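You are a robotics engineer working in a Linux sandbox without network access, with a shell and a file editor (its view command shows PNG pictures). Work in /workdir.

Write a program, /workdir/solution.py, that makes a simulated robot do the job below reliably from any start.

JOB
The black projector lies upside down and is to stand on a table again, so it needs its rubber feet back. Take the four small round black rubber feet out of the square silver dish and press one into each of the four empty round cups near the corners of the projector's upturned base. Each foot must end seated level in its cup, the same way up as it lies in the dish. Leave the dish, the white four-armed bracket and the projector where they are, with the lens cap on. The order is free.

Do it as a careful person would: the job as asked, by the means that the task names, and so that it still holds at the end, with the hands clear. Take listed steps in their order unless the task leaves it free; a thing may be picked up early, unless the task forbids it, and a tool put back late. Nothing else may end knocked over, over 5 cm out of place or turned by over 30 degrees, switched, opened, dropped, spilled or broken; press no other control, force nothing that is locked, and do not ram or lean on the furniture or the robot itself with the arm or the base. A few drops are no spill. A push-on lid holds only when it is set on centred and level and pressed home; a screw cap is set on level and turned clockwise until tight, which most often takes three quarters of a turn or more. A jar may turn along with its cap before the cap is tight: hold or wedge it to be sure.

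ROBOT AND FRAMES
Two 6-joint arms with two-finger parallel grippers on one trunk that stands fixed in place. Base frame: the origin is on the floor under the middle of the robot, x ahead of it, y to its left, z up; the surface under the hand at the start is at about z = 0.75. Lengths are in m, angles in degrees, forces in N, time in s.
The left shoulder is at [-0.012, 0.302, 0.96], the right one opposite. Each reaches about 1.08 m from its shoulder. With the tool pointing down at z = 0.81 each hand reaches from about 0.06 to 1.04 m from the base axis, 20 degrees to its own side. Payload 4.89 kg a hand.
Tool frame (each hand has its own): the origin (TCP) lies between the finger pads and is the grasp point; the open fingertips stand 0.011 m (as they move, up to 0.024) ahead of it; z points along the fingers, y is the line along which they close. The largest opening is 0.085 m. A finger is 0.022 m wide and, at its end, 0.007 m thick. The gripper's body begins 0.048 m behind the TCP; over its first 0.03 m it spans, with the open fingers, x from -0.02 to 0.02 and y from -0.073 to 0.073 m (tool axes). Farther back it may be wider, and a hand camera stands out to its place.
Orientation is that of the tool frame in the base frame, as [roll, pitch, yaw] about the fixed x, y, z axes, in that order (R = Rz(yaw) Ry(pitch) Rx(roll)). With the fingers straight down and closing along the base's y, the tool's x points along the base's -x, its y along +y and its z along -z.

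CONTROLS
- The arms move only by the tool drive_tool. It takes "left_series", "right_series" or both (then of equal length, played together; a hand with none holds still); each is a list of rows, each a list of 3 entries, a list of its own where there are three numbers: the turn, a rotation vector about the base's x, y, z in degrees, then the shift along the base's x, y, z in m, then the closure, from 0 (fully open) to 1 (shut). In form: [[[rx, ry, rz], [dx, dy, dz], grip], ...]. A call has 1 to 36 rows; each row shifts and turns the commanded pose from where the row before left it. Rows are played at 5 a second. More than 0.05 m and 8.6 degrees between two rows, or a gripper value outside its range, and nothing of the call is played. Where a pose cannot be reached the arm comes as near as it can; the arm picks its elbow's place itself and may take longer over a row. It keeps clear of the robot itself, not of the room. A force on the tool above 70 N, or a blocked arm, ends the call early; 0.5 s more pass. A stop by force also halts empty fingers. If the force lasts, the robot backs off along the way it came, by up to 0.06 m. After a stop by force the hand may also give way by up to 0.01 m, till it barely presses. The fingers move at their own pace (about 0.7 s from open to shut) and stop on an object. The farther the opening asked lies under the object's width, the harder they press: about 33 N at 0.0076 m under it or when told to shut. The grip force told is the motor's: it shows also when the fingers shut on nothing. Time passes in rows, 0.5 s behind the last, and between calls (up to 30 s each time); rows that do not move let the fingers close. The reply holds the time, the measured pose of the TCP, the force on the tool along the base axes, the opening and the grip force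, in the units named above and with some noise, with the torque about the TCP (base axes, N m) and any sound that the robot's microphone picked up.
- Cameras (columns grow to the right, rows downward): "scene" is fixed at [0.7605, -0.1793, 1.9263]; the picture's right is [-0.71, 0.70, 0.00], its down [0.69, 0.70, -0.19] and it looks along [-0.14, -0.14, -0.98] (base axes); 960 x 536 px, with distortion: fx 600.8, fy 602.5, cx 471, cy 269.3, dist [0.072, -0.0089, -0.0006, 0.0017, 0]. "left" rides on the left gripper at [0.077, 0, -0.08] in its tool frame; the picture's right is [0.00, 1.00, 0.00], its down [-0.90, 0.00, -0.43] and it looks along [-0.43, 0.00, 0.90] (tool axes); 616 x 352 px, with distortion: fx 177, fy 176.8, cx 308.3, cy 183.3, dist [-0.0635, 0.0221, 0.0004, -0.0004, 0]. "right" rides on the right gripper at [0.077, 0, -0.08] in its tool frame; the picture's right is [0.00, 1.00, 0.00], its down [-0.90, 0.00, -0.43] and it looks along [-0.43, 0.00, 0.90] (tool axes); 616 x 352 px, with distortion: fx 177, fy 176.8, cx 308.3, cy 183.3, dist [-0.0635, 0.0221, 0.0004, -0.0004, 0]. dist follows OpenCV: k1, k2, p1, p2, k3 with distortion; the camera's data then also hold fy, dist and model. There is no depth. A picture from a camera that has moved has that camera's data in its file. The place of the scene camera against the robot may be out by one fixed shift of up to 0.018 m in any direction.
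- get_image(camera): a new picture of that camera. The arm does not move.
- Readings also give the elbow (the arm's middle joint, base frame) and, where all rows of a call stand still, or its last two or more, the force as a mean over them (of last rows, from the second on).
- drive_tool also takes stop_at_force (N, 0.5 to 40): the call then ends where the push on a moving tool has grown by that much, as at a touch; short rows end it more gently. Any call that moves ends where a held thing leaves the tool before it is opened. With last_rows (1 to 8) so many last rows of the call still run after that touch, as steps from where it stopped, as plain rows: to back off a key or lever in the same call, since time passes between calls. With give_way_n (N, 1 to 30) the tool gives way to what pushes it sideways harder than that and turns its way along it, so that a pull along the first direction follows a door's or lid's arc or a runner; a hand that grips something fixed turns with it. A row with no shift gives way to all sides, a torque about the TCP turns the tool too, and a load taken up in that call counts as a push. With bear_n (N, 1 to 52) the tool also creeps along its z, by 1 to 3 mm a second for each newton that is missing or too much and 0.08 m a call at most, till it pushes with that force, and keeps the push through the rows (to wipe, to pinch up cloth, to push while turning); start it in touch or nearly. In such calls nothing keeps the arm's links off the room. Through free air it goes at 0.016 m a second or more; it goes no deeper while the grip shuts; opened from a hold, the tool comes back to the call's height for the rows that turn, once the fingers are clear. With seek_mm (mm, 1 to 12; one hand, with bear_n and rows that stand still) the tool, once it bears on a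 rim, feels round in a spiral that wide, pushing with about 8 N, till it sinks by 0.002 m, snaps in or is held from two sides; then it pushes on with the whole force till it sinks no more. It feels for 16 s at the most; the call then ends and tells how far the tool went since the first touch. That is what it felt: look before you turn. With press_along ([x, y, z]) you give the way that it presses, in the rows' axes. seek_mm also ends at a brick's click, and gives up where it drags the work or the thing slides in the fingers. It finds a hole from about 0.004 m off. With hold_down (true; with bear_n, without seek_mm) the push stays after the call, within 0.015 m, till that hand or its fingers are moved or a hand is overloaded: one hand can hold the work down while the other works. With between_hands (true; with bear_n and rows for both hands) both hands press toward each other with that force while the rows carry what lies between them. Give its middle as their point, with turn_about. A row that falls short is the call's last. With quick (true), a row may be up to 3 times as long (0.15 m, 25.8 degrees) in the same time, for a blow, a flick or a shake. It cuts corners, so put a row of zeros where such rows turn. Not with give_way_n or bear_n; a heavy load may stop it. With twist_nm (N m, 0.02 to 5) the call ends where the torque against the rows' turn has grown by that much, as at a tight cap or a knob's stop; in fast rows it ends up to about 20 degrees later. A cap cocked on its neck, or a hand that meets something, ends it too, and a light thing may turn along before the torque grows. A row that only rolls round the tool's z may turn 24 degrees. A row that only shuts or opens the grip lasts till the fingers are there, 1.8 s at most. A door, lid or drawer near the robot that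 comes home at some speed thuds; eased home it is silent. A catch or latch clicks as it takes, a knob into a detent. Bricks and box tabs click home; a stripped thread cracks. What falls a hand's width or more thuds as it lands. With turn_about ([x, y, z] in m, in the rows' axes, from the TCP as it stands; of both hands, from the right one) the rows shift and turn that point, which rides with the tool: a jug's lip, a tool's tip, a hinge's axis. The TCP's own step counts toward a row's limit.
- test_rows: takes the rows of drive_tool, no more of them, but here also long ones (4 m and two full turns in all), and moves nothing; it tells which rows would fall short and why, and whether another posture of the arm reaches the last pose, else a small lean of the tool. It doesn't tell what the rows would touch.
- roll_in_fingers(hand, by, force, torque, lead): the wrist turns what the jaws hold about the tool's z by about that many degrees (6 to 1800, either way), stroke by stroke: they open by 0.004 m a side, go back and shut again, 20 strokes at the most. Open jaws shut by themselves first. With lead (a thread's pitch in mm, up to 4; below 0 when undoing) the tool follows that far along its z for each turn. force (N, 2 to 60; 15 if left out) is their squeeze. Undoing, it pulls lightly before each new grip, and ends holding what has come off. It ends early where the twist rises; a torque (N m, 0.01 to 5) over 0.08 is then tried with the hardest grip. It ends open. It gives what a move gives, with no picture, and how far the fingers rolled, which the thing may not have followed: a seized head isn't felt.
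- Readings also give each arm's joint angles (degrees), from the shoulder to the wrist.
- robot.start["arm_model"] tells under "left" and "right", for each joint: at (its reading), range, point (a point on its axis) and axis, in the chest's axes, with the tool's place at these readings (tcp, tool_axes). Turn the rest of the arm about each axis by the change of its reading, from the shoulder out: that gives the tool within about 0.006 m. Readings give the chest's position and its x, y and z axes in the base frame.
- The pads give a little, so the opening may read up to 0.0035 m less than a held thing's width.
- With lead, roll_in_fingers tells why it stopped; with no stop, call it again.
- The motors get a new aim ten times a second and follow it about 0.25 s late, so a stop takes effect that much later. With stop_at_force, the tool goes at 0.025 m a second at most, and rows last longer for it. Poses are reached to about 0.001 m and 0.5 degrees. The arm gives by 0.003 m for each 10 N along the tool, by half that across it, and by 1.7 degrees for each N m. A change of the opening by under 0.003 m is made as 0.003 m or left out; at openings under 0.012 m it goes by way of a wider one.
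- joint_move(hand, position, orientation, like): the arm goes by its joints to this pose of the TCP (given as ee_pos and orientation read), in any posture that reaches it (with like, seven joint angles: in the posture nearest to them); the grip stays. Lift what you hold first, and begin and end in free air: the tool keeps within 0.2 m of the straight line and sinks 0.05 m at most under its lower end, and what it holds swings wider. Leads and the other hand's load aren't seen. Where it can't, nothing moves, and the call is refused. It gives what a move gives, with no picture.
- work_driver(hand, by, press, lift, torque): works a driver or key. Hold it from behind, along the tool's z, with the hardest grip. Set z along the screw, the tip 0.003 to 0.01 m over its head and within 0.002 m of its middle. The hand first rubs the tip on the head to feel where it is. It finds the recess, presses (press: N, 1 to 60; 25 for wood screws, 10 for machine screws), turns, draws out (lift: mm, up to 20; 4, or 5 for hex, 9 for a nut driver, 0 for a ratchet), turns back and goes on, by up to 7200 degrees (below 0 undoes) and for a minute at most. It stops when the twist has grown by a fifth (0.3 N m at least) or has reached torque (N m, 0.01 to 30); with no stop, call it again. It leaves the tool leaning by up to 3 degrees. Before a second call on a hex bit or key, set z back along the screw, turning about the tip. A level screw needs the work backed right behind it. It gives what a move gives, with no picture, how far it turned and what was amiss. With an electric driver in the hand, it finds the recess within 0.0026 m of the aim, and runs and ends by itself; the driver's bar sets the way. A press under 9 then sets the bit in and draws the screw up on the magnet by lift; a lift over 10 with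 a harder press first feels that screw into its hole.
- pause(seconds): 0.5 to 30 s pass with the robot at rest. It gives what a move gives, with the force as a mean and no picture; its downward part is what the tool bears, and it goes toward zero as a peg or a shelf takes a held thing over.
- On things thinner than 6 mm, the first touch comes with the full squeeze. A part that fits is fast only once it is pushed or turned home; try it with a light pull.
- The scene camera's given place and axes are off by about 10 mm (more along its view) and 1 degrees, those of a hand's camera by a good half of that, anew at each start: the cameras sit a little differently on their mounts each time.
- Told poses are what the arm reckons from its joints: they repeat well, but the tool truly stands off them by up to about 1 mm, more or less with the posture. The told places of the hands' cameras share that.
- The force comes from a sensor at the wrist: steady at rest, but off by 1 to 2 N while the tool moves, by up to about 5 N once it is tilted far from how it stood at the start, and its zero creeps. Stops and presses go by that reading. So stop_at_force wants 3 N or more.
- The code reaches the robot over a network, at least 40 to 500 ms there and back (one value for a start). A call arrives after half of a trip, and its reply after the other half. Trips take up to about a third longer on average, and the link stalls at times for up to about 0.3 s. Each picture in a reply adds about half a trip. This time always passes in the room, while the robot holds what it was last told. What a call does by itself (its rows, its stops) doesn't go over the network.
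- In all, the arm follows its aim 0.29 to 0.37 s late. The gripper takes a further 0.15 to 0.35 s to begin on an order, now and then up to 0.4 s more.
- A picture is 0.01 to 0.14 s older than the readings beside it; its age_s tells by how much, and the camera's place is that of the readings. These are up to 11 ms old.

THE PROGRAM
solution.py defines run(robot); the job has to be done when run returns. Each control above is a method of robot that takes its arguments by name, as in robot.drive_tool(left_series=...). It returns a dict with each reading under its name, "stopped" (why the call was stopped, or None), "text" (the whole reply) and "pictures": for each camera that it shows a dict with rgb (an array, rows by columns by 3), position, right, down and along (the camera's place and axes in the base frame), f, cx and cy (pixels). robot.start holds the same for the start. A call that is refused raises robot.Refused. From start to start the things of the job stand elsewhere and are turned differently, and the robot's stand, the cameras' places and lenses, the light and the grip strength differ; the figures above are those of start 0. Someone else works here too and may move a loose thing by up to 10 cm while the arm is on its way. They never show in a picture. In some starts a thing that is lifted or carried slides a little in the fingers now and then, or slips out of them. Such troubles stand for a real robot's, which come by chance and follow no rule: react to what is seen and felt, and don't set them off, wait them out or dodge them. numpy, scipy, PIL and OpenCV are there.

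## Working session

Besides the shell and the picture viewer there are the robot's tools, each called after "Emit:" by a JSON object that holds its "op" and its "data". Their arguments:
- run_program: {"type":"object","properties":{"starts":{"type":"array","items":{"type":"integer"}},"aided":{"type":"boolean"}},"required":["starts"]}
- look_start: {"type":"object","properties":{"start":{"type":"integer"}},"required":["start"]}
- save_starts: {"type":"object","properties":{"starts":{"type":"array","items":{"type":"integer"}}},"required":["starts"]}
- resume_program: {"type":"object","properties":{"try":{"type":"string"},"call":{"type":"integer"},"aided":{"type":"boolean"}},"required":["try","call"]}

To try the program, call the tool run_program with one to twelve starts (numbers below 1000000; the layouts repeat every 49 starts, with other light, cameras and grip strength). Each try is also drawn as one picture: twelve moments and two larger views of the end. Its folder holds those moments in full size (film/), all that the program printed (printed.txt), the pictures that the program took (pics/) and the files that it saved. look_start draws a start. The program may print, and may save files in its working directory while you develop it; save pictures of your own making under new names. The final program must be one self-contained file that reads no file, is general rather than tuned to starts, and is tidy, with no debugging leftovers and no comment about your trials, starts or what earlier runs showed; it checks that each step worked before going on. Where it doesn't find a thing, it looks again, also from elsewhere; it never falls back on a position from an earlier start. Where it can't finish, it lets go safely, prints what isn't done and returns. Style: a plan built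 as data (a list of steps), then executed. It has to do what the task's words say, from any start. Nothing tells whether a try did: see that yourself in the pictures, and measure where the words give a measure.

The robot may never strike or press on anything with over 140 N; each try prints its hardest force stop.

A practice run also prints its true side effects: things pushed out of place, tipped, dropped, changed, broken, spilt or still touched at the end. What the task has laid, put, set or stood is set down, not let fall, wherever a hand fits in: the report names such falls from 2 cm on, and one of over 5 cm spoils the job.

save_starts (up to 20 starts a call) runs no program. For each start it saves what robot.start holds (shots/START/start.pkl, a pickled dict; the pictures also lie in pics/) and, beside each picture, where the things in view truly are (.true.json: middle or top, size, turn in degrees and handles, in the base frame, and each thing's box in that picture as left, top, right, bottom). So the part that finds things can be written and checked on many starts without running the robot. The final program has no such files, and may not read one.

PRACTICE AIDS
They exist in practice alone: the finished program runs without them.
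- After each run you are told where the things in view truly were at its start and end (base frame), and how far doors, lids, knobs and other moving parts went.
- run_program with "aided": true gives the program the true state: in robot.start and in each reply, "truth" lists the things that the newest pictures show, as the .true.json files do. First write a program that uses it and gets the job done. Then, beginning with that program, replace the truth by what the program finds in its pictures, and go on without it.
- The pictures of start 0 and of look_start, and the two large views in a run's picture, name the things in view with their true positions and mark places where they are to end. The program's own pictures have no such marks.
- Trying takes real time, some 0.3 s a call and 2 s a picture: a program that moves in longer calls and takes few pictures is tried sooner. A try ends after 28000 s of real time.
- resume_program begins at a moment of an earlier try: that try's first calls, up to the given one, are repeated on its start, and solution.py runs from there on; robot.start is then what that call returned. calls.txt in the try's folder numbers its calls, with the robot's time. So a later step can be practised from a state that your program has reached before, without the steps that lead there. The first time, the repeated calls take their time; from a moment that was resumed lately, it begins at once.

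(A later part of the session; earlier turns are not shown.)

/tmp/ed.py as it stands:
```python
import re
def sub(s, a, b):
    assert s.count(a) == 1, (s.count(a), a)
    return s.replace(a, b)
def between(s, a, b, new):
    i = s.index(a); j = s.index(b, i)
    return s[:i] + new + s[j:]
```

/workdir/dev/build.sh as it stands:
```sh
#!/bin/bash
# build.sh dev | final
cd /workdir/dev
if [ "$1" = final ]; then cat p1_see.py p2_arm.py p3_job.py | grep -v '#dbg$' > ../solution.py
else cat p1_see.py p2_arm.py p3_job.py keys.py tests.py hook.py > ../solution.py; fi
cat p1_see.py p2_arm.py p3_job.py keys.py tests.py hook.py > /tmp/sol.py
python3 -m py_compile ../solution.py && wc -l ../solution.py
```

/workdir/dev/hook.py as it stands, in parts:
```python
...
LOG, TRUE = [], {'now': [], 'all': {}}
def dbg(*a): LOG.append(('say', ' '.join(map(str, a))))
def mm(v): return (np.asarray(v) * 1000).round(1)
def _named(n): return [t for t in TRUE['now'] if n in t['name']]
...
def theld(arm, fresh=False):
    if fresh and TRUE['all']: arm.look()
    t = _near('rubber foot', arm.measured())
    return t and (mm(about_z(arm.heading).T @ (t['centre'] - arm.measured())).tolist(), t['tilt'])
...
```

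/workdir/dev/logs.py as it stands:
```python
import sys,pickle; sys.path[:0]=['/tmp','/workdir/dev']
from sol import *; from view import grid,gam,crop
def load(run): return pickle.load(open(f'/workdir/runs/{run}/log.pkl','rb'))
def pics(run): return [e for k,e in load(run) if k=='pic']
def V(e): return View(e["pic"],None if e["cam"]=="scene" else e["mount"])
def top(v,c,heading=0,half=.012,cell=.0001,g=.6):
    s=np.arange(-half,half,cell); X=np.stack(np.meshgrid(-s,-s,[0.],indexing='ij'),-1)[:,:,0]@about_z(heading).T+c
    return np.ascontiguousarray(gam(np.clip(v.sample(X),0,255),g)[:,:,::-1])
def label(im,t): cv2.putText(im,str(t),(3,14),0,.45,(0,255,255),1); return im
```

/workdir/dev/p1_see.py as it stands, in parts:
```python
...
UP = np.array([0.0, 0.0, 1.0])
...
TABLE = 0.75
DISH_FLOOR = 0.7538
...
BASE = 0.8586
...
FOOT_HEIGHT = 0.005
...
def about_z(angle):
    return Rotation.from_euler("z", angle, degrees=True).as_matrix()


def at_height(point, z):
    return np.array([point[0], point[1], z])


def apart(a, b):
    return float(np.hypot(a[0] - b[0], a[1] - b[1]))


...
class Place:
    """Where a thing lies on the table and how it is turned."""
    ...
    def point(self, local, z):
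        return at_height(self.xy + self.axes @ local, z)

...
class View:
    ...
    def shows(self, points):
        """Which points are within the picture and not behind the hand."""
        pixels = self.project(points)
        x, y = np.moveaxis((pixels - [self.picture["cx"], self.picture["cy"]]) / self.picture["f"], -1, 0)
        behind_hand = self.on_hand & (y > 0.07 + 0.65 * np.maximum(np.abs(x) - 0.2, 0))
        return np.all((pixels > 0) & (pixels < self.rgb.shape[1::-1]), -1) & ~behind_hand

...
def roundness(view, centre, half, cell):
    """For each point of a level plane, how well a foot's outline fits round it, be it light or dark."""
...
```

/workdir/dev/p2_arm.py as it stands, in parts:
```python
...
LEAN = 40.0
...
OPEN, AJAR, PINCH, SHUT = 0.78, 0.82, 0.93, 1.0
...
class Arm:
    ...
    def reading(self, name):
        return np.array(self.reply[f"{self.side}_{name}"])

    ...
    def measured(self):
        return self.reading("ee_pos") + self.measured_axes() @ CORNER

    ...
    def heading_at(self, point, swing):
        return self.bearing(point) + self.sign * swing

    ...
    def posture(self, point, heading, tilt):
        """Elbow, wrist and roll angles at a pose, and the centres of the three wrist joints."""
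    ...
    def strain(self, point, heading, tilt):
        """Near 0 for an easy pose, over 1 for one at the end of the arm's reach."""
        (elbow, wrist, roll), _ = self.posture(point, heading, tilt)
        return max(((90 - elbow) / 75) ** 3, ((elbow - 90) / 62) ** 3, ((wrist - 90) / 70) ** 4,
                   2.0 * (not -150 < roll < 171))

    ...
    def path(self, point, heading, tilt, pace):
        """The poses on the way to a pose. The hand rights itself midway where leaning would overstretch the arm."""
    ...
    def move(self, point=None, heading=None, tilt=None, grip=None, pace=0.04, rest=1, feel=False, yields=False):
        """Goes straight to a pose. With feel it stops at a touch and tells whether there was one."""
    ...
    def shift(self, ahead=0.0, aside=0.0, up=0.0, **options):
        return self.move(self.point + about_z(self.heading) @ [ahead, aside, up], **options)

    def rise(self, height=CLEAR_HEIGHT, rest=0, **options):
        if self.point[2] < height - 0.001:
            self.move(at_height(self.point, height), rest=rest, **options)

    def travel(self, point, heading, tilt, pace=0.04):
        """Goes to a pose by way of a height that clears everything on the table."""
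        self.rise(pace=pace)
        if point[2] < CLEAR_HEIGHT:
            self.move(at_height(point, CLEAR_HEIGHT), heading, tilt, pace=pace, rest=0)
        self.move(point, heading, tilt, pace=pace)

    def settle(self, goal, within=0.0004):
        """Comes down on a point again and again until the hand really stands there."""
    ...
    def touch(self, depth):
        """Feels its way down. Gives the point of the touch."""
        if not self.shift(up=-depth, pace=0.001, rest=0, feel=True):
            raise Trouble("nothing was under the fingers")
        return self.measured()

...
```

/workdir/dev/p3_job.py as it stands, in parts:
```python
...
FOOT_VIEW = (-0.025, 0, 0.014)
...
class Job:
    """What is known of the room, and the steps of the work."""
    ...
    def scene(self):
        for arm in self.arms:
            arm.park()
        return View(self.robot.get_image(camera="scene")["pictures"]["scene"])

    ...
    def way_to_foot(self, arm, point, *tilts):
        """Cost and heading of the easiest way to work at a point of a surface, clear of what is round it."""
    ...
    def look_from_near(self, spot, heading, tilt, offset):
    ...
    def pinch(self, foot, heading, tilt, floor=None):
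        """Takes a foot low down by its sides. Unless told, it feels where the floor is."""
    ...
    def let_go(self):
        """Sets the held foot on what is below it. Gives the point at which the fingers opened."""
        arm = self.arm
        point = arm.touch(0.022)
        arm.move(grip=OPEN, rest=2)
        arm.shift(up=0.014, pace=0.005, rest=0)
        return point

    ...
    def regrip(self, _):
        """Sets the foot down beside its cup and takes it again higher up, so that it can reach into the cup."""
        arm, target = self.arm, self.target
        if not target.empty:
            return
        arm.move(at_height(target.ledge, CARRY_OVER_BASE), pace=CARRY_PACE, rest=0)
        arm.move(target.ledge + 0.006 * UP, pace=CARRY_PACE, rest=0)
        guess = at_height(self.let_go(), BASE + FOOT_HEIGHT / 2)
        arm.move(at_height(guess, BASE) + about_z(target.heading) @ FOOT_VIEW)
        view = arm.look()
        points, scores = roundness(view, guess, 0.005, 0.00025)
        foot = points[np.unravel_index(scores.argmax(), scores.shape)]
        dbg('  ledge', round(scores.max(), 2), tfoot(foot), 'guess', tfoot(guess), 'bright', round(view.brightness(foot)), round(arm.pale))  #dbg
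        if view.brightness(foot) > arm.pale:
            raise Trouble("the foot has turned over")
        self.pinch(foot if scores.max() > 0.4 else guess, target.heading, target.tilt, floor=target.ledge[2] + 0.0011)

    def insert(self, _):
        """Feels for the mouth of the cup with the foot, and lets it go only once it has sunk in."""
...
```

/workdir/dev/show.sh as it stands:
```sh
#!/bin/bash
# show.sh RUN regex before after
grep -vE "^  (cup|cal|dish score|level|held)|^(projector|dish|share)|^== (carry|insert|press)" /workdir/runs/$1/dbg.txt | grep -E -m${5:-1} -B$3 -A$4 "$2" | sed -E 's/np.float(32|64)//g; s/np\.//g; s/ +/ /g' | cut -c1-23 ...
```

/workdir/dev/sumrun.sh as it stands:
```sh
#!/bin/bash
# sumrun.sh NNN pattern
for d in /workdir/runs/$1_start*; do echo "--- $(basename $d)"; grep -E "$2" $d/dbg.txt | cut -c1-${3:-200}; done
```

```bash
cd /workdir; cat > dev/ins.sh <<'E'
#!/bin/bash
# ins.sh NNN [starts]: one line per insertion
for d in /workdir/runs/$1_start${2:-*}; do echo "-- $(basename $d)"; grep -E "^  ledge|^  try|^  released|^  heights|^TEST|^END" $d/dbg.txt | sed -E 's/np.float(32|64)//g; s/np\.//g; s/ +/ /g; s/ over rim//; s/released/REL/; s/ guess \[[^]]*\]//; s/(try [^(]*)\(\[[^]]*\], ([0-9]+)\)/\1t\2;/; s/try //; s/heights (\[[^]]*\]) \(\[[^]]*\], ([0-9]+)\)/H\1t\2/; s/ True//; s/bright //' | tr '\n' ' ' | sed 's/ ledge/\nL/g; s/END/\nEND/; s/\.0,/,/g; s/\.0\]/]/g' | grep -v '^$' | cut -c1-330; done
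E
chmod +x dev/ins.sh; dev/ins.sh 019
```

```text
-- 019_start0
L 0.67 [0.4, 0.6, -0.9] 56 122  0 0 1.0 t0;  -1.2 0 1.0 t0;  1.2 0 -0.1 t0;  REL ([0, 0, 3], 0)  H[-0.3 -0.1]t0 
L 0.92 [0.9, 0.5, -0.9] 63 122  0 0 0.3 t3;  REL ([0, 0, 4], 10)  H[-0.3 -0.2]t0 
L 0.9 [1.2, 0.8, -0.9] 63 122  0 0 0.9 t1;  -1.2 0 2.0 t1;  1.2 0 0.1 t1;  REL ([1, -1, 3], 0)  H[0.1 0.2]t0 
L 0.77 [1.2, 1.1, -0.9] 69 122  0 0 -0.0 t1;  REL ([0, 0, 3], 0)  H[ 0. -0.4]t0 
END [([0.538, -0.472, 0.868], 0), ([0.514, -0.315, 0.868], 0), ([0.764, -0.438, 0.868], 0), ([0.741, -0.281, 0.868], 0)] 
-- 019_start10
L 0.91 [0.3, -0.3, -0.9] 50 132  0 0 0.4 t0;  REL ([0, 1, 4], 10)  heights [-0.2 -0.1] [] 
L 0.9 [0.8, 0.2, -0.9] 54 132  0 0 0.1 t0;  REL ([-1, 1, 4], 11)  H[-0.1 -0. ]t0 
L 0.96 [0.9, -0.2, -0.9] 52 132 
L 0.94 [0.7, 0.1, -0.9] 48 132  0 0 0.1 t1;  REL ([-1, 0, 4], 10)  H[-0.1 -0.1]t0  REL ([0, 0, 3], 0)  heights [-0.2 -0. ] [] 
END [] 
-- 019_start12
L 0.0 [-5.1, -4.8, -0.9] 30 146 TEST (2.5, 0)  0 0 1.1 t1;  -1.2 0 -0.2 t1;  REL ([0, 0, 3], 0)  H[-0.3 -0.2]t0 
L -0.0 [-5, -4.8, -0.9] 41 146 TEST (0, -2)  0 0 1.1 t1;  -1.2 0 1.1 t1;  1.2 0 1.2 t1;  -0.6 1 0.1 t1;  REL ([-1, 0, 3], 0)  H[-0.3 -0.1]t0 
L -0.0 [-5.1, -4.8, -0.9] 33 146 TEST (-1.5, 1.5)  0 0 1.7 t1;  -1.2 0 1.8 t1;  1.2 0 0.6 t1;  -0.6 1 1.8 t1;  0.6 -1 0.0 t1;  REL ([0, 0, 3], 0)  H[ 0.2 -0.1]t0 
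L 0.29 [-0.9, -3.8, -0.9] 58 146 TEST (-2.8, 0)  0 0 1.3 t2;  -1.2 0 1.4 t2;  1.2 0 1.4 t2;  REL ([-2, 0, 4], 27)  H[1.7 1.5]t0  H[-0.3 -0.4]t0 
END [([0.888, 0.246, 0.868], 0), ([0.826, 0.1, 0.868], 0)] 
-- 019_start13
L 0.44 [3.4, 0.3, -0.9] 53 132  0 0 1.1 t1;  -1.2 0 1.1 t1;  1.2 0 1.1 t1;  -0.6 1 1.0 t1;  0.6 -1 1.3 t1;  -0.6 -1 1.1 t1;  0.6 1 1.1 t1;  -2.4 0 1.1 t1;  2.4 0 0.6 t1;  REL ([0, 1, 4], 12)  heights [-0.1 -0.1] [] 
L 0.01 [3.9, -1.9, -0.9] 53 132  0 0 0.0 t1;  REL ([-1, 1, 3], 0)  H[ 0.1 -0. ]t0 
L -0.0 [-4.1, -5.5, -0.9] 32 132  0 0 0.5 t1;  REL ([-1, 1, 4], 11)  H[-0.4 -0.2]t0 
L 0.0 [-4.8, -5.5, -0.9] 34 132  0 0 0.1 t1;  REL ([0, 0, 3], 0)  H[-0.1 -0.1]t0 
END [([0.97, 0.136, 0.868], 0), ([0.923, -0.016, 0.868], 0), ([0.751, 0.203, 0.868], 0)] 
-- 019_start6
L 0.0 [-5.7, -5.8, -0.9] 14 132 TEST (1.5, 0)  0 0 1.2 t1;  -1.2 0 0.0 t1;  REL ([0, 0, 3], 0)  H[-0.1 -0.3]t0 
L 0.0 [-5.5, -5.7, -0.9] 24 132 TEST (-2, 0)  0 0 0.2 t1;  REL ([0, -1, 4], 10)  H[-0.2 -0.3]t0 
L 0.21 [3.4, -1.6, -0.9] 41 149 TEST (0, 2)  0 0 1.4 t0;  -1.2 0 1.4 t0;  1.2 0 1.3 t0;  -0.6 1 1.3 t0;  0.6 -1 0.0 t0;  REL ([0, 0, 3], 0)  H[0. 0.1]t0 
L 0.14 [3.7, -2.8, -0.9] 56 149 TEST (1.5, -1.5)  0 0 0.4 t0;  REL ([0, -1, 4], 14)  H[-0.2 -0.1]t0 
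END [([1.033, -0.138, 0.868], 0), ([0.877, -0.171, 0.868], 0), ([0.985, 0.086, 0.868], 0)] 
-- 019_start8
L 0.98 [0.6, 0.4, -0.9] 46 113  0 0 0.2 t0;  REL ([0, -1, 3], 0)  H[-0. -0.2]t0 
L 0.97 [0.7, 0.3, -0.9] 38 113  0 0 0.2 t2;  REL ([0, -1, 3], 0)  H[ 0.1 -0. ]t0 
L 0.95 [0.5, 0.4, -0.9] 47 113  0 0 0.4 t0;  REL ([0, -1, 4], 11)  H[0. 0.2]t0 
END [([0.944, -0.249, 0.868], 0), ([0.63, -0.092, 0.755], 90), ([0.931, -0.021, 0.868], 0), ([0.772, -0.03, 0.868], 0)] 
```

```bash
cd /workdir; cat > /tmp/a.py <<'E'
import sys; sys.path.insert(0,'/workdir/dev')
from logs import *
rows=[]
for s in (6,12,13,0):
    ims=[]
    for e in [e for e in pics(f'019_start{s}') if e['where'][1]=='regrip'][:4]:
        c=e['point']+about_z(e['heading'])@[.025,0,0]; c[2]=BASE+.0025
        im=top(V(e),c,e['heading'],half=.014,cell=.0001,g=.5)
        ims.append(label(im,s))
    rows.append(np.hstack(ims))
cv2.imwrite('/tmp/v.png',np.vstack(rows))
E
python3 /tmp/a.py; dev/show.sh 019_start8 "TROUBLE carry" 3 62 | cut -c1-200
```

```text
grip floor -2.9 up 0.3 0.0105 27.1
held [-0.1 0.2 2.6] true ([0.7, -0.1, 2.5], 0)
STOP stopped in row 10 (right hand): the held thing left the tool; the commanded pose is now the measured one [-54.5 42.7 0.2] 0.0056
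TROUBLE carry right arm: the foot slipped out of the fingers at [ 0.7113 -0.2353 0.8772] [([0.944, -0.249, 0.868], 0), ([0.637, -0.076, 0.753], 0), ([0.598, -0.082, 0.756], 0), ([0.598, -0.118, 0.756]
== measure vent side rear 217.1
== fetch vent side rear 232.5
foot 2 [-0.2, -0.8, 0.3] 4.8 0.98
grip floor -2.7 up 0.4 0.0101 27.1
held [-0.2 -0.3 2.3] true ([0.3, -0.1, 2.5], 0)
== regrip vent side rear 273.5
 ledge 0.97 [0.7, 0.3, -0.9] guess [-0.3, 0.3, -0.9] bright 38 113
grip floor -2.2 up 0.4 0.0101 26.8
held [-0.1 0.5 1.8] true ([-0.6, -0.7, 2.0], 2)
 try 0 0 over rim 0.2 ([-0.3, -1.3, 2.6], 2)
 released ([0.0, -1.0, 3.0], 0) True
 pressed 44.4 [-4.9 0.2 45.4]
 heights [ 0.1 -0. ] ([-1.0, -1.0, 3.0], 0)
== measure vent side front 332.2
== fetch vent side front 347.6
foot 1 [-0.2, -0.5, 0.3] 5.0 1.0
grip floor -2.7 up 0.4 0.0105 27.3
held [-0.1 -0.4 2.3] true ([0.3, -0.4, 1.9], 0)
== regrip vent side front 380.5
 ledge 0.95 [0.5, 0.4, -0.9] guess [-0.5, 0.1, -0.9] bright 47 113
grip floor -2.1 up 0.3 0.0105 27.2
held [ 0.2 -0.4 1.8] true ([-0.5, -0.4, 2.0], 0)
 unsettled [-0.3 0.5 0.2]
 try 0 0 over rim 0.4 ([-0.4, 0.0, 2.3], 0)
 released ([0.0, -1.0, 4.0], 11) True
 pressed 42.3 [-2.5 -1.8 43.3]
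 heights [0. 0.2] ([-1.0, -1.0, 3.0], 0)
== measure lens side front 447.2
== fetch lens side front 461.8
 inspect [ 0.7113 -0.2353 0.8586] 0.06 [((0.45), True_, [-37.7, -145.3, -6.0]), ((0.37), True_, [34.8, -121.3, 5.0]), ((0.37), True_, [-8.7, -145.3, -2.0])]
 inspect [ 0.7343 -0.1753 0.847 ] 0.008 []
 inspect [ 0.58 -0.1 0.7538] 0.06 [((0.72), True_, [-2.5, -2.5, 1.0]), ((0.56), False_, [-25.5, 8.0, 5.0])]
 inspect [ 0.6345 -0.0785 0.75 ] 0.008 [((0.77), True_, [-1.5, -1.0, -1.0])]
TROUBLE fetch the fingers met something beside the foot at [ 0.635 -0.0765 0.7552] [([0.944, -0.249, 0.868], 0), ([0.637, -0.076, 0.753], 0), ([0.931, -0.021, 0.868], 0), ([0.772, -0.03, 0.868], 0)]
== measure lens side front 513.2
== fetch lens side front 537.1
 inspect [ 0.6355 -0.077 0.75 ] 0.06 [((0.75), True_, [-1.5, -1.0, -1.0]), ((0.46), False_, [-30.0, 6.0, 5.0])]
 inspect [ 0.6355 -0.077 0.75 ] 0.008 [((0.84), True_, [-1.5, -1.0, -1.0])]
grip floor 0.3 up 0.9 0.0077 4.3
STOP stopped in row 3 (right hand): the held thing left the tool; the commanded pose is now the measured one [-0.8 0.5 -0.6] 0.0059
TROUBLE fetch right arm: the foot slipped out of the fingers at [ 0.6351 -0.0768 0.7657] [([0.944, -0.249, 0.868], 0), ([0.637, -0.075, 0.753], 0), ([0.931, -0.021, 0.868], 0), ([0.772, -0.03, 0.868],
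== measure lens side front 575.7
== fetch lens side front 589.7
 inspect [ 0.6351 -0.0768 0.75 ] 0.06 [((0.75), True_, [-1.9, -1.8, 1.0]), ((0.47), False_, [-32.9, 3.7, 7.0])]
 inspect [ 0.6351 -0.0768 0.75 ] 0.008 [((0.84), True_, [-1.4, -1.3, -1.0])]
STOP stopped in row 3 (right hand): the held thing left the tool; the commanded pose is now the measured one [ 0.3 -0.2 0.1] 0.0018
TROUBLE fetch right arm: stopped in row 3 (right hand): the held thing left the tool; the commanded pose is now the measured one at [ 0.6356 -0.0764 0.7509] [([0.944, -0.249, 0.868], 0), ([0.657, -0.0
== measure lens side front 624.5
== fetch lens side front 639.0
 inspect [ 0.6356 -0.0764 0.75 ] 0.06 [((0.84), True_, [-0.9, -0.4, -1.0]), ((0.46), False_, [-53.4, -9.9, 7.0]), ((0.38), True_, [-27.9, -3.4, -1.0])]
 inspect [ 0.6561 -0.0614 0.75 ] 0.008 [((0.94), True_, [-0.4, 0.1, -1.0])]
grip floor -2.5 up 0.4 0.0105 26.9
held [-0.1 0.4 2.1] true ([-0.5, -0.5, 3.0], 1)
SOUND [('heard', 'thud')] 702.4
STOP stopped in row 7 (right hand): the held thing left the tool; the commanded pose is now the measured one [ 0.4 -0.8 0.9] 0.0056
TROUBLE carry right arm: the foot slipped out of the fingers at [ 0.6567 -0.0612 0.8779] [([0.944, -0.249, 0.868], 0), ([0.631, -0.093, 0.755], 76), ([0.931, -0.021, 0.868], 0), ([0.772, -0.03, 0.868]
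== measure lens side front 704.8
== fetch lens side front 719.1
 inspect [ 0.6567 -0.0612 0.75 ] 0.06 [((0.6), True_, [0.2, 0.8, -1.0]), ((0.35), True_, [64.2, 46.8, -3.0]), ((0.35), True_, [66.2, -9.7, -3.0])]
 inspect [ 0.6302 -0.0912 0.75 ] 0.008 []
 inspect [ 0.6356 -0.0764 0.75 ] 0.06 [((0.47), False_, [-26.4, 21.1, 5.0])]
 inspect [ 0.6036 -0.0709 0.7538] 0.008 [((0.39), False_, [-26.4, 21.6, 3.0])]
```

View /tmp/v.png

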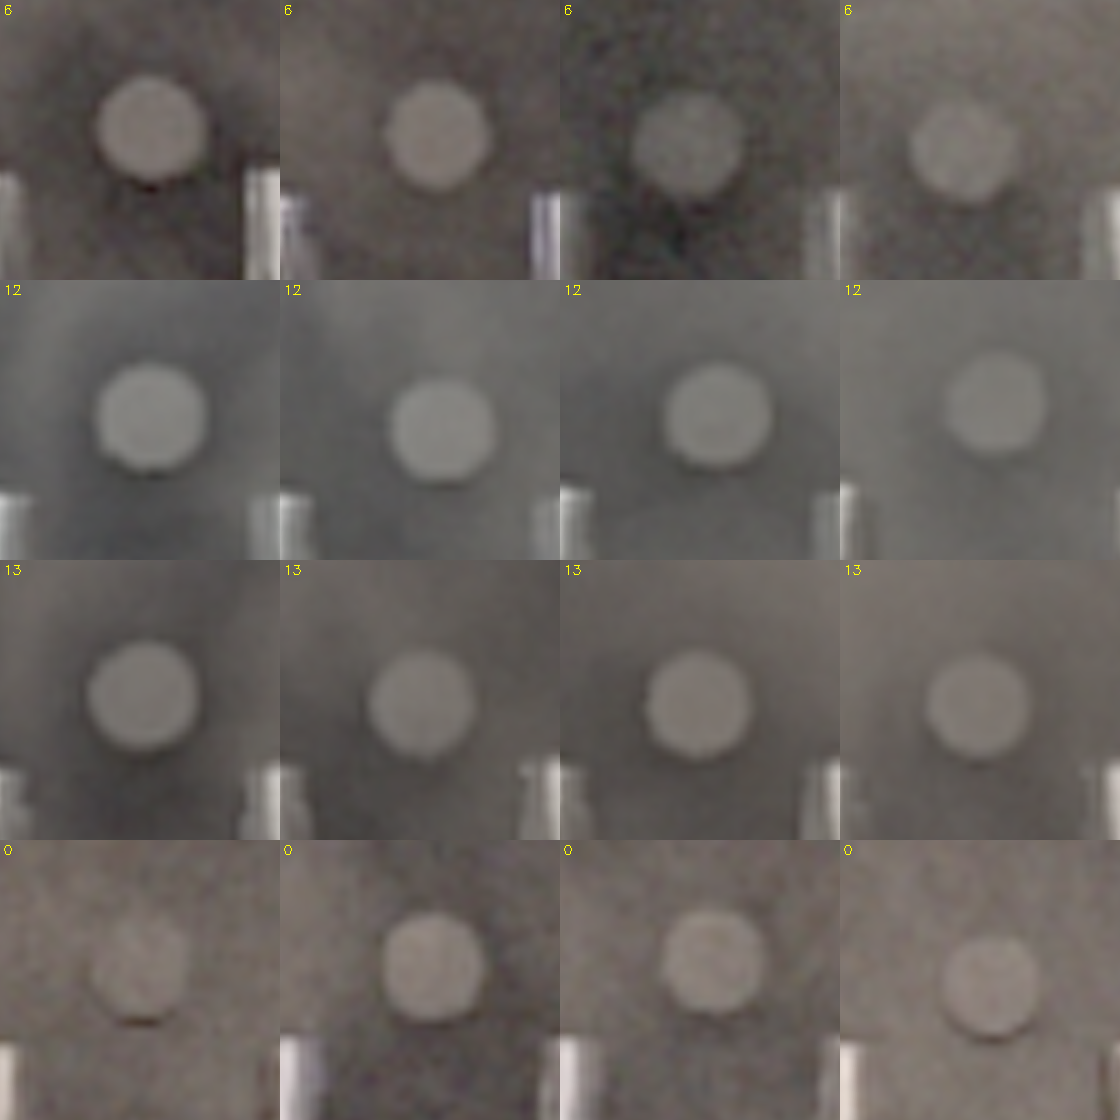

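```bash
cd /workdir
cat > /tmp/a.py <<'E'
import sys; sys.path.insert(0,'/workdir/dev')
from logs import *
for s in (6,12,13,0,8,10):
    out=[]
    for e in [e for e in pics(f'019_start{s}') if e['where'][1]=='regrip'][:4]:
        c=e['point']+about_z(e['heading'])@[.025,0,0]; c[2]=BASE+.0045
        v=V(e); shown=bool(v.shows(c)); v.on_hand=False
        p,sc=roundness(v,c,.005,.00025); f=p[np.unravel_index(sc.argmax(),sc.shape)]
        t=[np.array(t['centre']) for t in e['truth'] if 'rubber' in t['name'] and apart(t['centre'],c)<.01]
        out.append((int(shown),round(float(sc.max()),2),(about_z(e['heading']).T@(f-t[0])*1000)[:2].round(1).tolist() if t else None))
    print(s,out)
class R: pass
r=R(); r.start=pickle.load(open('/workdir/shots/24/start.pkl','rb'))
j=Job(r); arm=j.arms[0]
for p in ([.53,-.05,DISH_FLOOR],[.63,-.1,DISH_FLOOR]):
  p=np.array(p)
  for swing in (30,45,60,75,90,105,120,240,270,300):
    h=arm.heading_at(p,swing)
    print(swing,[(round(arm.strain(p,h,t),2)) for t in (-25,0,40,75)],arm.posture(p,h,75)[0].round(),(arm.posture(p,h,75)[1][:,2]-TABLE).round(3))
E
python3 /tmp/a.py 2>&1 | sed -E 's/np.float(32|64)//g'
```

```text
6 [(0, 0.93, [0.6, -0.8]), (0, 0.91, [0.6, -1.7]), (0, 0.88, [1.0, 0.4]), (0, 0.81, [1.4, 0.7])]
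12 [(0, 0.95, [0.3, -0.1]), (0, 0.9, [-0.9, -0.1]), (0, 0.93, [0.5, -0.2]), (0, 0.88, [0.7, -1.1])]
13 [(0, 0.95, [0.2, 0.6]), (0, 0.92, [-0.0, 0.3]), (0, 0.94, [0.5, 0.1]), (0, 0.89, [0.6, -0.1])]
0 [(1, 0.65, [-0.4, -0.8]), (1, 0.92, [0.6, 0.4]), (1, 0.9, [1.1, -0.1]), (1, 0.75, [0.2, -1.5])]
8 [(1, 0.98, [0.4, 0.2]), (1, 0.97, [0.5, -0.1]), (1, 0.95, [0.1, 0.0])]
10 [(1, 0.9, [-0.1, -0.1]), (1, 0.9, [-0.0, 0.7]), (1, 0.95, [0.2, 0.3]), (1, 0.94, [0.1, 0.3])]
30 [(0.0), (0.01), (0.24), (0.69)] [125.  26. 147.] [0.083 0.002 0.002]
45 [(0.0), (0.02), (0.17), (1.27)] [126.  16. 108.] [0.083 0.054 0.054]
60 [(0.01), (0.02), (0.11), (1.12)] [117.  18.  56.] [0.083 0.137 0.137]
75 [(0.01), (0.02), (0.09), (0.65)] [102.  27.  31.] [0.083 0.166 0.166]
90 [(0.02), (0.02), (0.06), (0.31)] [87. 38. 20.] [0.083 0.174 0.174]
105 [(0.04), (0.02), (0.03), (0.13)] [72. 48. 14.] [0.083 0.177 0.177]
120 [(0.07), (0.02), (0.01), (0.08)] [58. 58. 10.] [0.083 0.179 0.179]
240 [(0.08), (0.02), (0.05), (0.28)] [ 60. 141. -19.] [0.083 0.174 0.174]
270 [(0.01), (0.02), (0.11), (1.08)] [ 94. 161. -53.] [0.083 0.142 0.142]
300 [(0.0), (0.02), (0.08), (0.76)] [ 107.  155. -144.] [0.083 0.005 0.005]
30 [(0.01), (0.0), (0.1), (0.53)] [116.  30. 153.] [ 0.083 -0.002 -0.002]
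45 [(0.01), (0.0), (0.08), (1.16)] [115.  17. 121.] [0.083 0.033 0.033]
60 [(0.01), (0.0), (0.11), (1.23)] [110.  16.  67.] [0.083 0.121 0.121]
75 [(0.01), (0.0), (0.1), (0.76)] [93. 25. 36.] [0.083 0.162 0.162]
90 [(0.02), (0.0), (0.07), (0.38)] [76. 35. 22.] [0.083 0.173 0.173]
105 [(0.01), (0.0), (0.03), (0.16)] [58. 46. 15.] [0.083 0.177 0.177]
120 [(0.02), (0.0), (0.01), (0.31)] [39. 57. 10.] [0.083 0.178 0.178]
240 [(0.02), (0.0), (0.05), (0.29)] [ 43. 141. -19.] [0.083 0.174 0.174]
270 [(0.01), (0.0), (0.11), (1.11)] [ 84. 162. -55.] [0.083 0.138 0.138]
300 [(0.0), (0.0), (0.06), (0.72)] [  98.  154. -146.] [0.083 0.003 0.003]
```

```bash
cd /workdir; cat > /tmp/e1.py <<'E'
exec(open('/tmp/ed.py').read())
p='/workdir/dev/p3_job.py'; s=open(p).read()
s=sub(s,'''        guess = at_height(self.let_go(), BASE + FOOT_HEIGHT / 2)
        arm.move(at_height(guess, BASE) + about_z(target.heading) @ FOOT_VIEW)
''','''        guess = at_height(self.let_go(), BASE + FOOT_HEIGHT)
        arm.shift(ahead=-0.036)
''')
s=sub(s,'''        self.pinch(foot if scores.max() > 0.4 else guess, target.heading, target.tilt, floor=target.ledge[2] + 0.0011)''',
'''        foot = at_height(foot if scores.max() > 0.4 else guess, BASE + FOOT_HEIGHT / 2)
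        self.pinch(foot, target.heading, target.tilt, floor=target.ledge[2] + 0.0011)''')
open(p,'w').write(s)
E
python3 /tmp/e1.py; cat > dev/tests.py <<'E'
TESTS = {}
def run(robot):
    job = Job(robot); job.scene()
    T = TRUE['all']; job.dish = Place(T['screw dish']['centre'], 0); job.projector = Place(T['projector']['centre'], T['projector']['yaw'])
    arm = job.arm; mid = job.dish.point((0, 0), DISH_FLOOR)
    def feet(at=mid):
        job.look_from_near(at, arm.heading, LEAN, (-0.05, 0, 0.035))
        if 'screw dish' in TRUE['all']: job.dish = Place(TRUE['all']['screw dish']['centre'], TRUE['all']['screw dish']['yaw'])
        return sorted([(np.array(t['centre']), t['tilt']) for t in _named('rubber foot') if apart(t['centre'], mid) < 0.07], key=lambda f: apart(f[0], mid))
    h = arm.heading_at(mid, 20); arm.travel(mid + [-0.05, 0, 0.04], h, LEAN)
    for k in range(3):
        f = feet()[0][0]; job.pinch(f, h, LEAN); arm.rise(0.775)
        arm.move(at_height(mid + [0.03 * k, -0.3, 0], 0.77)); job.let_go(); arm.rise(0.79)
    h = arm.heading_at(mid, 95); ax = about_z(h)[:, 0]
    V = dict(A=(0, 3, 72, None), B=(0, 3, 76, None), C=(0, 11, 75, 1), D=(-20, 21, 75, 1), E=(-30, 22, 75, 1), F=(0, 3, 75, 15))
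    for name in 'ABCDEFABCDEFCDEFCDEF':
        try:
            t0, off, t1, drop = V[name]
            f, tilt = feet()[0]
            if apart(f, mid) > 0.008 and not 45 < tilt < 135:
                job.pinch(f, job.way_to_foot(arm, at_height(f, DISH_FLOOR), LEAN)[1], LEAN); arm.move(at_height(mid, 0.768)); job.let_go(); f, tilt = feet()[0]
            lift = -0.022 * np.sin(np.radians(min(t0, 0)))
            c = at_height(f, DISH_FLOOR + lift) - off / 1000 * np.cos(np.radians(t0)) * ax
            arm.move(grip=OPEN, rest=0); arm.move(c + 0.016 * UP, h, t0); arm.move(c + 0.007 * UP)
            z = arm.touch(0.014)[2]; arm.settle(at_height(c, z + 0.0004)); arm.move(grip=PINCH, rest=2)
            w = arm.reading('width'); arm.shift(up=0.014, pace=0.007); a = theld(arm, True)
            arm.move(tilt=t1, pace=0.03); b = theld(arm, True)
            if drop is None: arm.touch(0.03)
            else: arm.move(at_height(arm.point, z - lift + drop / 1000), pace=0.005)
            c2 = theld(arm, True); force = arm.reading('ft_force'); hh = mm(arm.measured()[2] - z + lift)
            arm.move(grip=OPEN, rest=3); d = theld(arm, True)
            arm.shift(up=0.02, pace=0.005); arm.move(tilt=LEAN)
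            dbg('FLIP', name, 'from', tilt, w, 'held', a, b, 'down', hh, force, c2, 'open', d, 'end', [(mm(p - mid)[:2], t) for p, t in feet()])
        except (Trouble, IndexError) as t:
            dbg('FLIP', name, 'TROUBLE', t); arm.load = None; arm.move(grip=OPEN); arm.rise(0.79); arm.move(tilt=LEAN)
E
dev/build.sh dev
```

```text
1276 ../solution.py
```

Emit:
{"op": "run_program", "data": {"starts": [24,37], "aided": true}}

```text
start 24: the program ran to its end; ended at 982 s after 714 calls; force stops 0; side effects: none; picture: runs/020_start24/film.png
truly, at the start (base frame, m): lens side rear foot cup top [1.013, -0.041, 0.865], turned -110.0 degrees; lens side front foot cup top [0.864, 0.012, 0.865], turned -110.0 degrees; vent side rear foot cup top [1.091, 0.174, 0.865], turned -110.0 degrees; vent side front foot cup top [0.942, 0.228, 0.865], turned -110.0 degrees; screw dish middle [0.63, -0.05, 0.756], turned -90.0 degrees; projector middle [0.962, 0.099, 0.81], turned -110.0 degrees; lens cap middle [0.788, 0.075, 0.822], turned -110.0 degrees; ceiling bracket middle [1.256, -0.29, 0.775], turned -90.0 degrees
truly, at the end (base frame, m): lens side rear foot cup top [1.013, -0.041, 0.865], turned -110.0 degrees; lens side front foot cup top [0.864, 0.012, 0.865], turned -110.0 degrees; vent side rear foot cup top [1.091, 0.174, 0.865], turned -110.0 degrees; rubber foot middle [0.627, -0.051, 0.757], turned -129.0 degrees; vent side front foot cup top [0.942, 0.228, 0.865], turned -110.0 degrees; screw dish middle [0.619, -0.039, 0.756], turned -88.0 degrees; projector middle [0.962, 0.099, 0.81], turned -110.0 degrees; lens cap middle [0.788, 0.075, 0.822], turned -110.0 degrees; ceiling bracket middle [1.256, -0.29, 0.775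], turned -90.0 degrees; focus ring middle [0.797, 0.071, 0.822], turned to 20.0 degrees (shut 0.0, open 120.0); tilt foot middle [0.866, 0.116, 0.857], turned -110.0 degrees
truly, parts that move: focus ring turns from 0 (shut) to 120 (open) degrees: 20 at the start, 20 to 20 on the way, 20 at the end; outer pliers handle turns from 0 (shut) to 172 (open) degrees: -0 at the start, -0 to -0 on the way, -0 at the end; inner pliers handle turns from 0 (shut) to 172 (open) degrees: -0 at the start, -0 to -0 on the way, -0 at the end

start 37: the program ran to its end; ended at 575 s after 446 calls; force stops 0; side effects: none; picture: runs/020_start37/film.png
truly, at the start (base frame, m): rubber foot middle [0.648, -0.068, 0.756], turned -90.0 degrees; lens side rear foot cup top [1.046, -0.124, 0.865], turned -96.0 degrees; rubber foot middle [0.612, -0.068, 0.756], turned -90.0 degrees; lens side front foot cup top [0.888, -0.107, 0.865], turned -96.0 degrees; rubber foot middle [0.648, -0.032, 0.756], turned -90.0 degrees; vent side rear foot cup top [1.071, 0.103, 0.865], turned -96.0 degrees; rubber foot middle [0.612, -0.032, 0.756], turned -90.0 degrees; vent side front foot cup top [0.913, 0.12, 0.865], turned -96.0 degrees; screw dish middle [0.63, -0.05, 0.756], turned -90.0 degrees; projector middle [0.963, 0.0, 0.81], turned -96.0 degrees; lens cap middle [0.8, -0.064, 0.822], turned -96.0 degrees; ceiling bracket middle [1.256, -0.29, 0.775], turned -90.0 degrees
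truly, at the end (base frame, m): 
truly, parts that move: focus ring turns from 0 (shut) to 120 (open) degrees: 20 at the start, 20 to 20 on the way, 20 at the end
```

```bash
cd /workdir; dev/sumrun.sh 020 "FLIP|STOP" 400 | sed -E 's/np.float(32|64)//g; s/np\.//g; s/array//g; s/ +/ /g; s/FLIP //; s/, /,/g' | cut -c1-215
```

```text
--- 020_start24
A from 0 0.0104 held ([3.9,0.2,2.3],1) ([-1.4,-0.4,4.3],72) down 2.0 [ 0.9 -1. -2.4] ([-1.0,-0.3,4.1],72) open ([4.7,0.5,1.0],0) end [(([0.,0.]),0)]
B from 0 0.01 held ([3.1,-0.3,2.3],1) ([-1.1,-0.7,3.6],75) down 10.6 [ 1.2 -0.5 -1.8] ([-1.1,-0.9,3.6],75) open ([4.5,-0.2,-7.5],0) end [(([-1.,1.]),0)]
C from 0 0.01 held ([10.9,-0.5,2.2],0) ([1.1,-0.6,10.9],75) down 4.4 [-3.7 2.3 13.6] ([1.7,-0.2,10.6],73) open ([6.9,-0.2,-1.2],0) end [(([ 2.,-2.]),0)]
D from 0 0.01 held ([20.1,-0.4,-4.8],1) ([4.0,0.0,20.6],95) down 4.9 [-4. 0.7 13.7] ([4.1,-0.1,20.3],93) open ([12.9,-0.4,-1.6],0) end [(([ 7.,-7.]),0)]
E from 0 0.01 held ([18.1,0.4,-8.0],0) ([3.5,0.4,19.6],105) down 4.8 [-3.3 3.5 13.8] ([5.0,-0.1,19.5],103) open ([42.5,8.7,0.6],90) end [(([-21.,14.]),90)]
F from 90 0.0092 held ([2.8,0.1,4.5],91) ([-3.4,-0.2,4.1],47) down 15.0 [ 1.6 0.1 -2.4] ([-3.4,-0.2,4.2],47) open ([-11.0,9.6,-11.8],0) end [(([-20.,-3.]),0)]
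A from 0 0.01 held ([3.5,-0.3,2.5],0) ([-0.9,-0.6,3.9],72) down 2.9 [ 1.2 -0.5 -1.4] ([-0.2,0.2,4.1],72) open ([5.4,0.9,-0.0],0) end [(([-1.,2.]),0)]
B from 0 0.01 held ([2.6,-0.4,2.6],1) ([-1.5,0.1,2.9],76) down 11.2 [ 1.3 -0.1 -0.9] ([-1.9,-0.1,2.8],76) open None end [(([14.,10.]),90)]
C from 90 0.0104 held ([11.0,-0.1,4.5],90) ([-1.3,0.2,11.8],162) down 4.4 [-3.2 3.2 14.2] ([-0.6,0.2,11.7],160) open ([-2.9,-1.7,-2.2],180) end [(([24.,0.]),180)]
D from 180 0.01 held ([20.0,0.1,-5.5],180) ([3.7,-0.7,20.0],85) down 5.2 [-3.7 1.3 12.8] ([4.1,-0.5,20.1],87) open ([4.8,0.4,0.2],90) end [(([ 10.,-10.]),90)]
E from 90 0.01 held ([19.3,-0.2,-6.1],90) ([1.2,-0.3,20.3],15) down 7.3 [-3.6 -0.3 21.6] ([1.0,-0.1,19.8],14) open ([3.0,0.9,-4.6],0) end [(([ 19.,-23.]),0)]
F from 0 0.0104 held ([3.1,-0.2,2.2],0) ([-0.6,0.1,3.5],75) down 15.4 [ 1.5 -0.4 -1.7] ([-0.6,-0.0,3.6],75) open ([6.4,0.8,-12.4],0) end [(([-3.,2.]),0)]
C from 0 0.0104 held ([11.0,0.4,2.4],0) ([0.8,-0.1,11.2],75) down 4.6 [-3.9 2.2 14.5] ([0.8,-0.1,11.5],72) open ([8.2,-0.7,-1.1],0) end [(([0.,1.]),0)]
D from 0 0.0104 held ([19.2,-0.2,-5.5],0) ([4.2,-0.1,19.7],95) down 5.2 [-3.9 1.7 14. ] ([4.8,0.2,19.1],93) open ([11.8,7.6,-1.5],0) end [(([ 0.,-9.]),0)]
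E from 0 0.01 held ([19.6,-0.2,-8.9],0) ([3.1,-0.2,20.9],105) down 6.0 [-3.5 1.5 15.5] ([3.8,0.0,20.4],103) open ([12.8,-3.1,-2.8],0) end [(([ 7.,-3.]),0)]
F from 0 0.0104 held ([4.1,-0.6,2.1],0) ([-0.8,-0.3,4.2],75) down 14.8 [ 1.1 -0.6 -1.5] ([-0.8,-0.4,4.3],75) open ([5.6,-0.3,-11.7],0) end [(([ 6.,-1.]),0)]
C from 0 0.01 held ([10.3,0.1,2.9],1) ([0.8,0.4,11.3],75) down 4.8 [-4. 1.7 14.2] ([1.2,-0.5,11.3],73) open ([7.3,-2.4,-1.6],0) end [(([11.,-2.]),0)]
D from 0 0.0104 held ([19.0,-0.4,-5.4],0) ([3.8,-0.6,19.5],95) down 5.3 [-4. 1.9 14.7] ([4.4,0.4,19.8],93) open ([4.1,-3.2,-0.2],90) end [(([ 13.,-10.]),90)]
E from 90 0.01 held ([19.1,-0.3,-9.4],90) ([4.0,-0.5,20.4],165) down 4.4 [-0.2 -0.9 13.7] ([4.0,-0.7,20.7],165) open ([18.8,0.4,-4.8],0) end [(([ 13.,-11.]),0)]
F from 0 0.0104 held ([3.1,-0.3,0.6],0) ([0.2,-0.6,3.8],75) down 13.3 [ 1.5 -0.4 -1.8] ([0.2,-0.6,3.8],75) open ([5.7,1.5,-11.2],0) end [(([-3.,-1.]),0)]
--- 020_start37
A from 0 0.0104 held ([2.5,0.0,1.3],0) ([-0.3,0.4,2.7],72) down 2.2 [ 0.2 1. -1.7] ([-0.3,-0.0,2.3],72) open ([4.8,-0.0,0.2],0) end [(([-2.,3.]),0)]
B from 0 0.01 held ([2.9,0.2,1.7],0) ([-0.5,0.0,2.9],76) down 11.2 [ 0.3 1.4 -1.7] ([-0.8,-0.1,2.6],76) open ([4.8,0.6,-8.4],0) end [(([-3.,4.]),0)]
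C from 0 0.01 held ([9.9,0.0,2.1],1) ([1.0,0.4,9.9],75) down 4.6 [-5.3 5.1 13.4] ([1.4,0.2,10.1],73) open ([6.7,0.2,-1.5],0) end [(([0.,1.]),0)]
D from 0 0.01 held ([20.2,0.3,-6.4],0) ([4.4,0.3,19.9],95) down 4.8 [-4.5 3.5 13.1] ([4.7,-0.2,18.9],93) open ([12.0,-0.6,-1.8],0) end [(([ 6.,-4.]),0)]
E from 0 0.01 held ([18.6,0.3,-9.9],0) ([4.4,0.0,21.1],105) down 4.5 [-3.9 3.5 12.3] ([4.6,0.6,20.1],103) open ([12.9,-0.1,-1.6],0) end [(([11.,-8.]),0)]
F from 0 0.01 held ([4.0,0.9,1.6],0) ([-0.4,0.5,3.8],75) down 15.0 [ 0.3 2. -2.1] ([-0.3,0.5,3.6],75) open ([4.7,0.5,-12.4],0) end [(([-1.,1.]),0)]
A from 0 0.01 held ([2.8,-0.2,1.5],0) ([-1.1,0.5,3.0],72) down 2.5 [ 0.5 1.9 -1.8] ([-1.2,0.7,3.1],72) open ([4.6,-0.0,0.0],0) end [(([-2.,2.]),0)]
B from 0 0.01 held ([3.0,-0.2,1.5],0) ([-1.4,0.3,3.1],76) down 9.9 [ 0.4 1.8 -0.7] ([-1.3,0.7,2.7],76) open ([4.4,0.1,-7.6],0) end [(([-3.,3.]),0)]
C from 0 0.01 held ([11.2,0.8,1.7],1) ([1.4,0.8,11.0],75) down 4.7 [-4.9 2.9 13.7] ([1.1,0.0,10.8],73) open ([6.4,0.1,-1.9],0) end [(([ 0.,-1.]),0)]
D from 0 0.01 held ([19.3,-0.0,-5.7],0) ([3.7,0.1,19.6],95) down 4.5 [-3.2 3.4 12.6] ([5.0,-0.1,19.1],93) open ([5.1,-0.0,0.5],90) end [(([ 10.,-12.]),90)]
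E from 90 0.01 held ([18.0,0.2,-7.3],90) ([1.9,-0.2,19.7],165) down 4.5 [-3.1 4.3 12. ] ([2.7,0.1,18.9],167) open ([3.5,2.3,-3.0],180) end []
F TROUBLE list index out of range
C TROUBLE list index out of range
D TROUBLE list index out of range
E TROUBLE list index out of range
F TROUBLE list index out of range
C TROUBLE list index out of range
D TROUBLE list index out of range
E TROUBLE list index out of range
F TROUBLE list index out of range
```

```bash
cd /workdir
cat > /tmp/e1.py <<'E'
exec(open('/tmp/ed.py').read())
p='/workdir/dev/tests.py'; s=open(p).read()
s=s[:s.index("    V = dict")]+'''    V = dict(A=(0, -16), B=(-1.5, -16), C=(-3, -16), D=(-1, -22), E=(-1, -8))
    for name in 'AABBCCDDEEAABBCCDDEE':
        try:
            off, t1 = V[name]
            f, tilt = feet()[0]; side = 45 < tilt < 135
            if apart(f, mid) > 0.012 and not side:
                job.pinch(f, job.way_to_foot(arm, at_height(f, DISH_FLOOR), LEAN)[1], LEAN); arm.move(at_height(mid, 0.768)); job.let_go(); f, tilt = feet()[0]
            if side: off, t1 = -1.5, 0
            c = at_height(f, DISH_FLOOR) - off / 1000 * ax
            arm.move(grip=OPEN, rest=0); arm.move(c + 0.016 * UP, h, 69); arm.move(c + 0.007 * UP)
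            z = arm.touch(0.014)[2]; arm.settle(at_height(c, z + 0.0004)); arm.move(grip=PINCH, rest=2)
            w = arm.reading('width'); arm.shift(up=0.016, pace=0.007); a = theld(arm, True)
            arm.move(tilt=t1, pace=0.03); b = theld(arm, True)
            arm.touch(0.03)
            c2 = theld(arm, True); hh = mm(arm.measured()[2] - z)
            arm.move(grip=OPEN, rest=3); d = theld(arm, True)
            arm.shift(up=0.02, pace=0.005); arm.move(tilt=LEAN)
            dbg('FLIP', name, 'from', tilt, mm(z - DISH_FLOOR), w, 'held', a, b, 'down', hh, 'open', d, 'end', [(mm(p - mid)[:2], t) for p, t in feet()])
        except (Trouble, IndexError) as t:
            dbg('FLIP', name, 'TROUBLE', t); arm.load = None; arm.move(grip=OPEN); arm.rise(0.79); arm.move(tilt=LEAN)
'''
s=sub(s,"        job.look_from_near(at, arm.heading, LEAN, (-0.05, 0, 0.035))","        job.look_from_near(at, arm.heading, LEAN, (-0.06, 0.01, 0.035))")
open(p,'w').write(s)
E
python3 /tmp/e1.py; dev/build.sh dev
```

```text
1275 ../solution.py
```

Emit:
{"op": "run_program", "data": {"starts": [24,35], "aided": true}}

```text
start 24: the program crashed; ended at 92 s after 57 calls; force stops 0; side effects: none; picture: runs/021_start24/film.png
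truly, at the start (base frame, m): lens side rear foot cup top [1.013, -0.041, 0.865], turned -110.0 degrees; lens side front foot cup top [0.864, 0.012, 0.865], turned -110.0 degrees; vent side rear foot cup top [1.091, 0.174, 0.865], turned -110.0 degrees; vent side front foot cup top [0.942, 0.228, 0.865], turned -110.0 degrees; screw dish middle [0.63, -0.05, 0.756], turned -90.0 degrees; projector middle [0.962, 0.099, 0.81], turned -110.0 degrees; lens cap middle [0.788, 0.075, 0.822], turned -110.0 degrees; ceiling bracket middle [1.256, -0.29, 0.775], turned -90.0 degrees
truly, at the end (base frame, m): lens side rear foot cup top [1.013, -0.041, 0.865], turned -110.0 degrees; lens side front foot cup top [0.864, 0.012, 0.865], turned -110.0 degrees; vent side rear foot cup top [1.091, 0.174, 0.865], turned -110.0 degrees; rubber foot middle [0.612, -0.032, 0.756], turned -90.0 degrees; vent side front foot cup top [0.942, 0.228, 0.865], turned -110.0 degrees; screw dish middle [0.63, -0.05, 0.756], turned -90.0 degrees; projector middle [0.962, 0.099, 0.81], turned -110.0 degrees; lens cap middle [0.788, 0.075, 0.822], turned -110.0 degrees; ceiling bracket middle [1.256, -0.29, 0.775], turned -90.0 degrees; focus ring middle [0.797, 0.071, 0.822], turned to 20.0 degrees (shut 0.0, open 120.0); tilt foot middle [0.866, 0.116, 0.857], turned -110.0 degrees
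truly, parts that move: focus ring turns from 0 (shut) to 120 (open) degrees: 20 at the start, 20 to 20 on the way, 20 at the end; outer pliers handle turns from 0 (shut) to 172 (open) degrees: -0 at the start, -0 to -0 on the way, -0 at the end
Traceback (most recent call last):
  File "solution.py", line 1272, in run
    try: _run(Spy(robot))
         ~~~~^^^^^^^^^^^^
  File "solution.py", line 1164, in run
    f = feet()[0][0]; job.pinch(f, h, LEAN); arm.rise(0.775)
                      ~~~~~~~~~^^^^^^^^^^^^
  File "solution.py", line 850, in pinch
    raise Trouble("the fingers missed the foot")
<run_path>.Trouble: the fingers missed the foot

start 35: the program crashed; ended at 87 s after 51 calls; force stops 0; side effects: none; picture: runs/021_start35/film.png
truly, at the start (base frame, m): lens side rear foot cup top [1.083, 0.263, 0.865], turned -9.0 degrees; lens side front foot cup top [1.057, 0.106, 0.865], turned -9.0 degrees; vent side rear foot cup top [0.858, 0.3, 0.865], turned -9.0 degrees; vent side front foot cup top [0.832, 0.144, 0.865], turned -9.0 degrees; screw dish middle [0.63, 0.0, 0.756], turned -90.0 degrees; projector middle [0.955, 0.187, 0.81], turned -9.0 degrees; lens cap middle [1.01, 0.02, 0.822], turned -9.0 degrees; ceiling bracket middle [1.256, -0.24, 0.775], turned -90.0 degrees; dust filter middle [0.819, 0.239, 0.817], turned -9.0 degrees
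truly, at the end (base frame, m): lens side rear foot cup top [1.083, 0.263, 0.865], turned -9.0 degrees; lens side front foot cup top [1.057, 0.106, 0.865], turned -9.0 degrees; rubber foot middle [0.633, -0.008, 0.756], turned -91.0 degrees; vent side rear foot cup top [0.858, 0.3, 0.865], turned -9.0 degrees; vent side front foot cup top [0.832, 0.144, 0.865], turned -9.0 degrees; screw dish middle [0.63, 0.0, 0.756], turned -90.0 degrees; projector middle [0.955, 0.187, 0.81], turned -9.0 degrees; lens cap middle [1.01, 0.02, 0.822], turned -9.0 degrees; ceiling bracket middle [1.256, -0.24, 0.775], turned -90.0 degrees; dust filter middle [0.819, 0.239, 0.817], turned -9.0 degrees; tilt foot middle [0.955, 0.09, 0.857], turned -9.0 degrees; focus ring middle [1.011, 0.03, 0.822], turned to 20.0 degrees (shut 0.0, open 120.0)
truly, parts that move: focus ring turns from 0 (shut) to 120 (open) degrees: 20 at the start, 20 to 20 on the way, 20 at the end; outer pliers handle turns from 0 (shut) to 172 (open) degrees: -0 at the start, -0 to -0 on the way, -0 at the end
Traceback (most recent call last):
  File "solution.py", line 1272, in run
    try: _run(Spy(robot))
         ~~~~^^^^^^^^^^^^
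  File "solution.py", line 1164, in run
    f = feet()[0][0]; job.pinch(f, h, LEAN); arm.rise(0.775)
                      ~~~~~~~~~^^^^^^^^^^^^
  File "solution.py", line 850, in pinch
    raise Trouble("the fingers missed the foot")
<run_path>.Trouble: the fingers missed the foot
```

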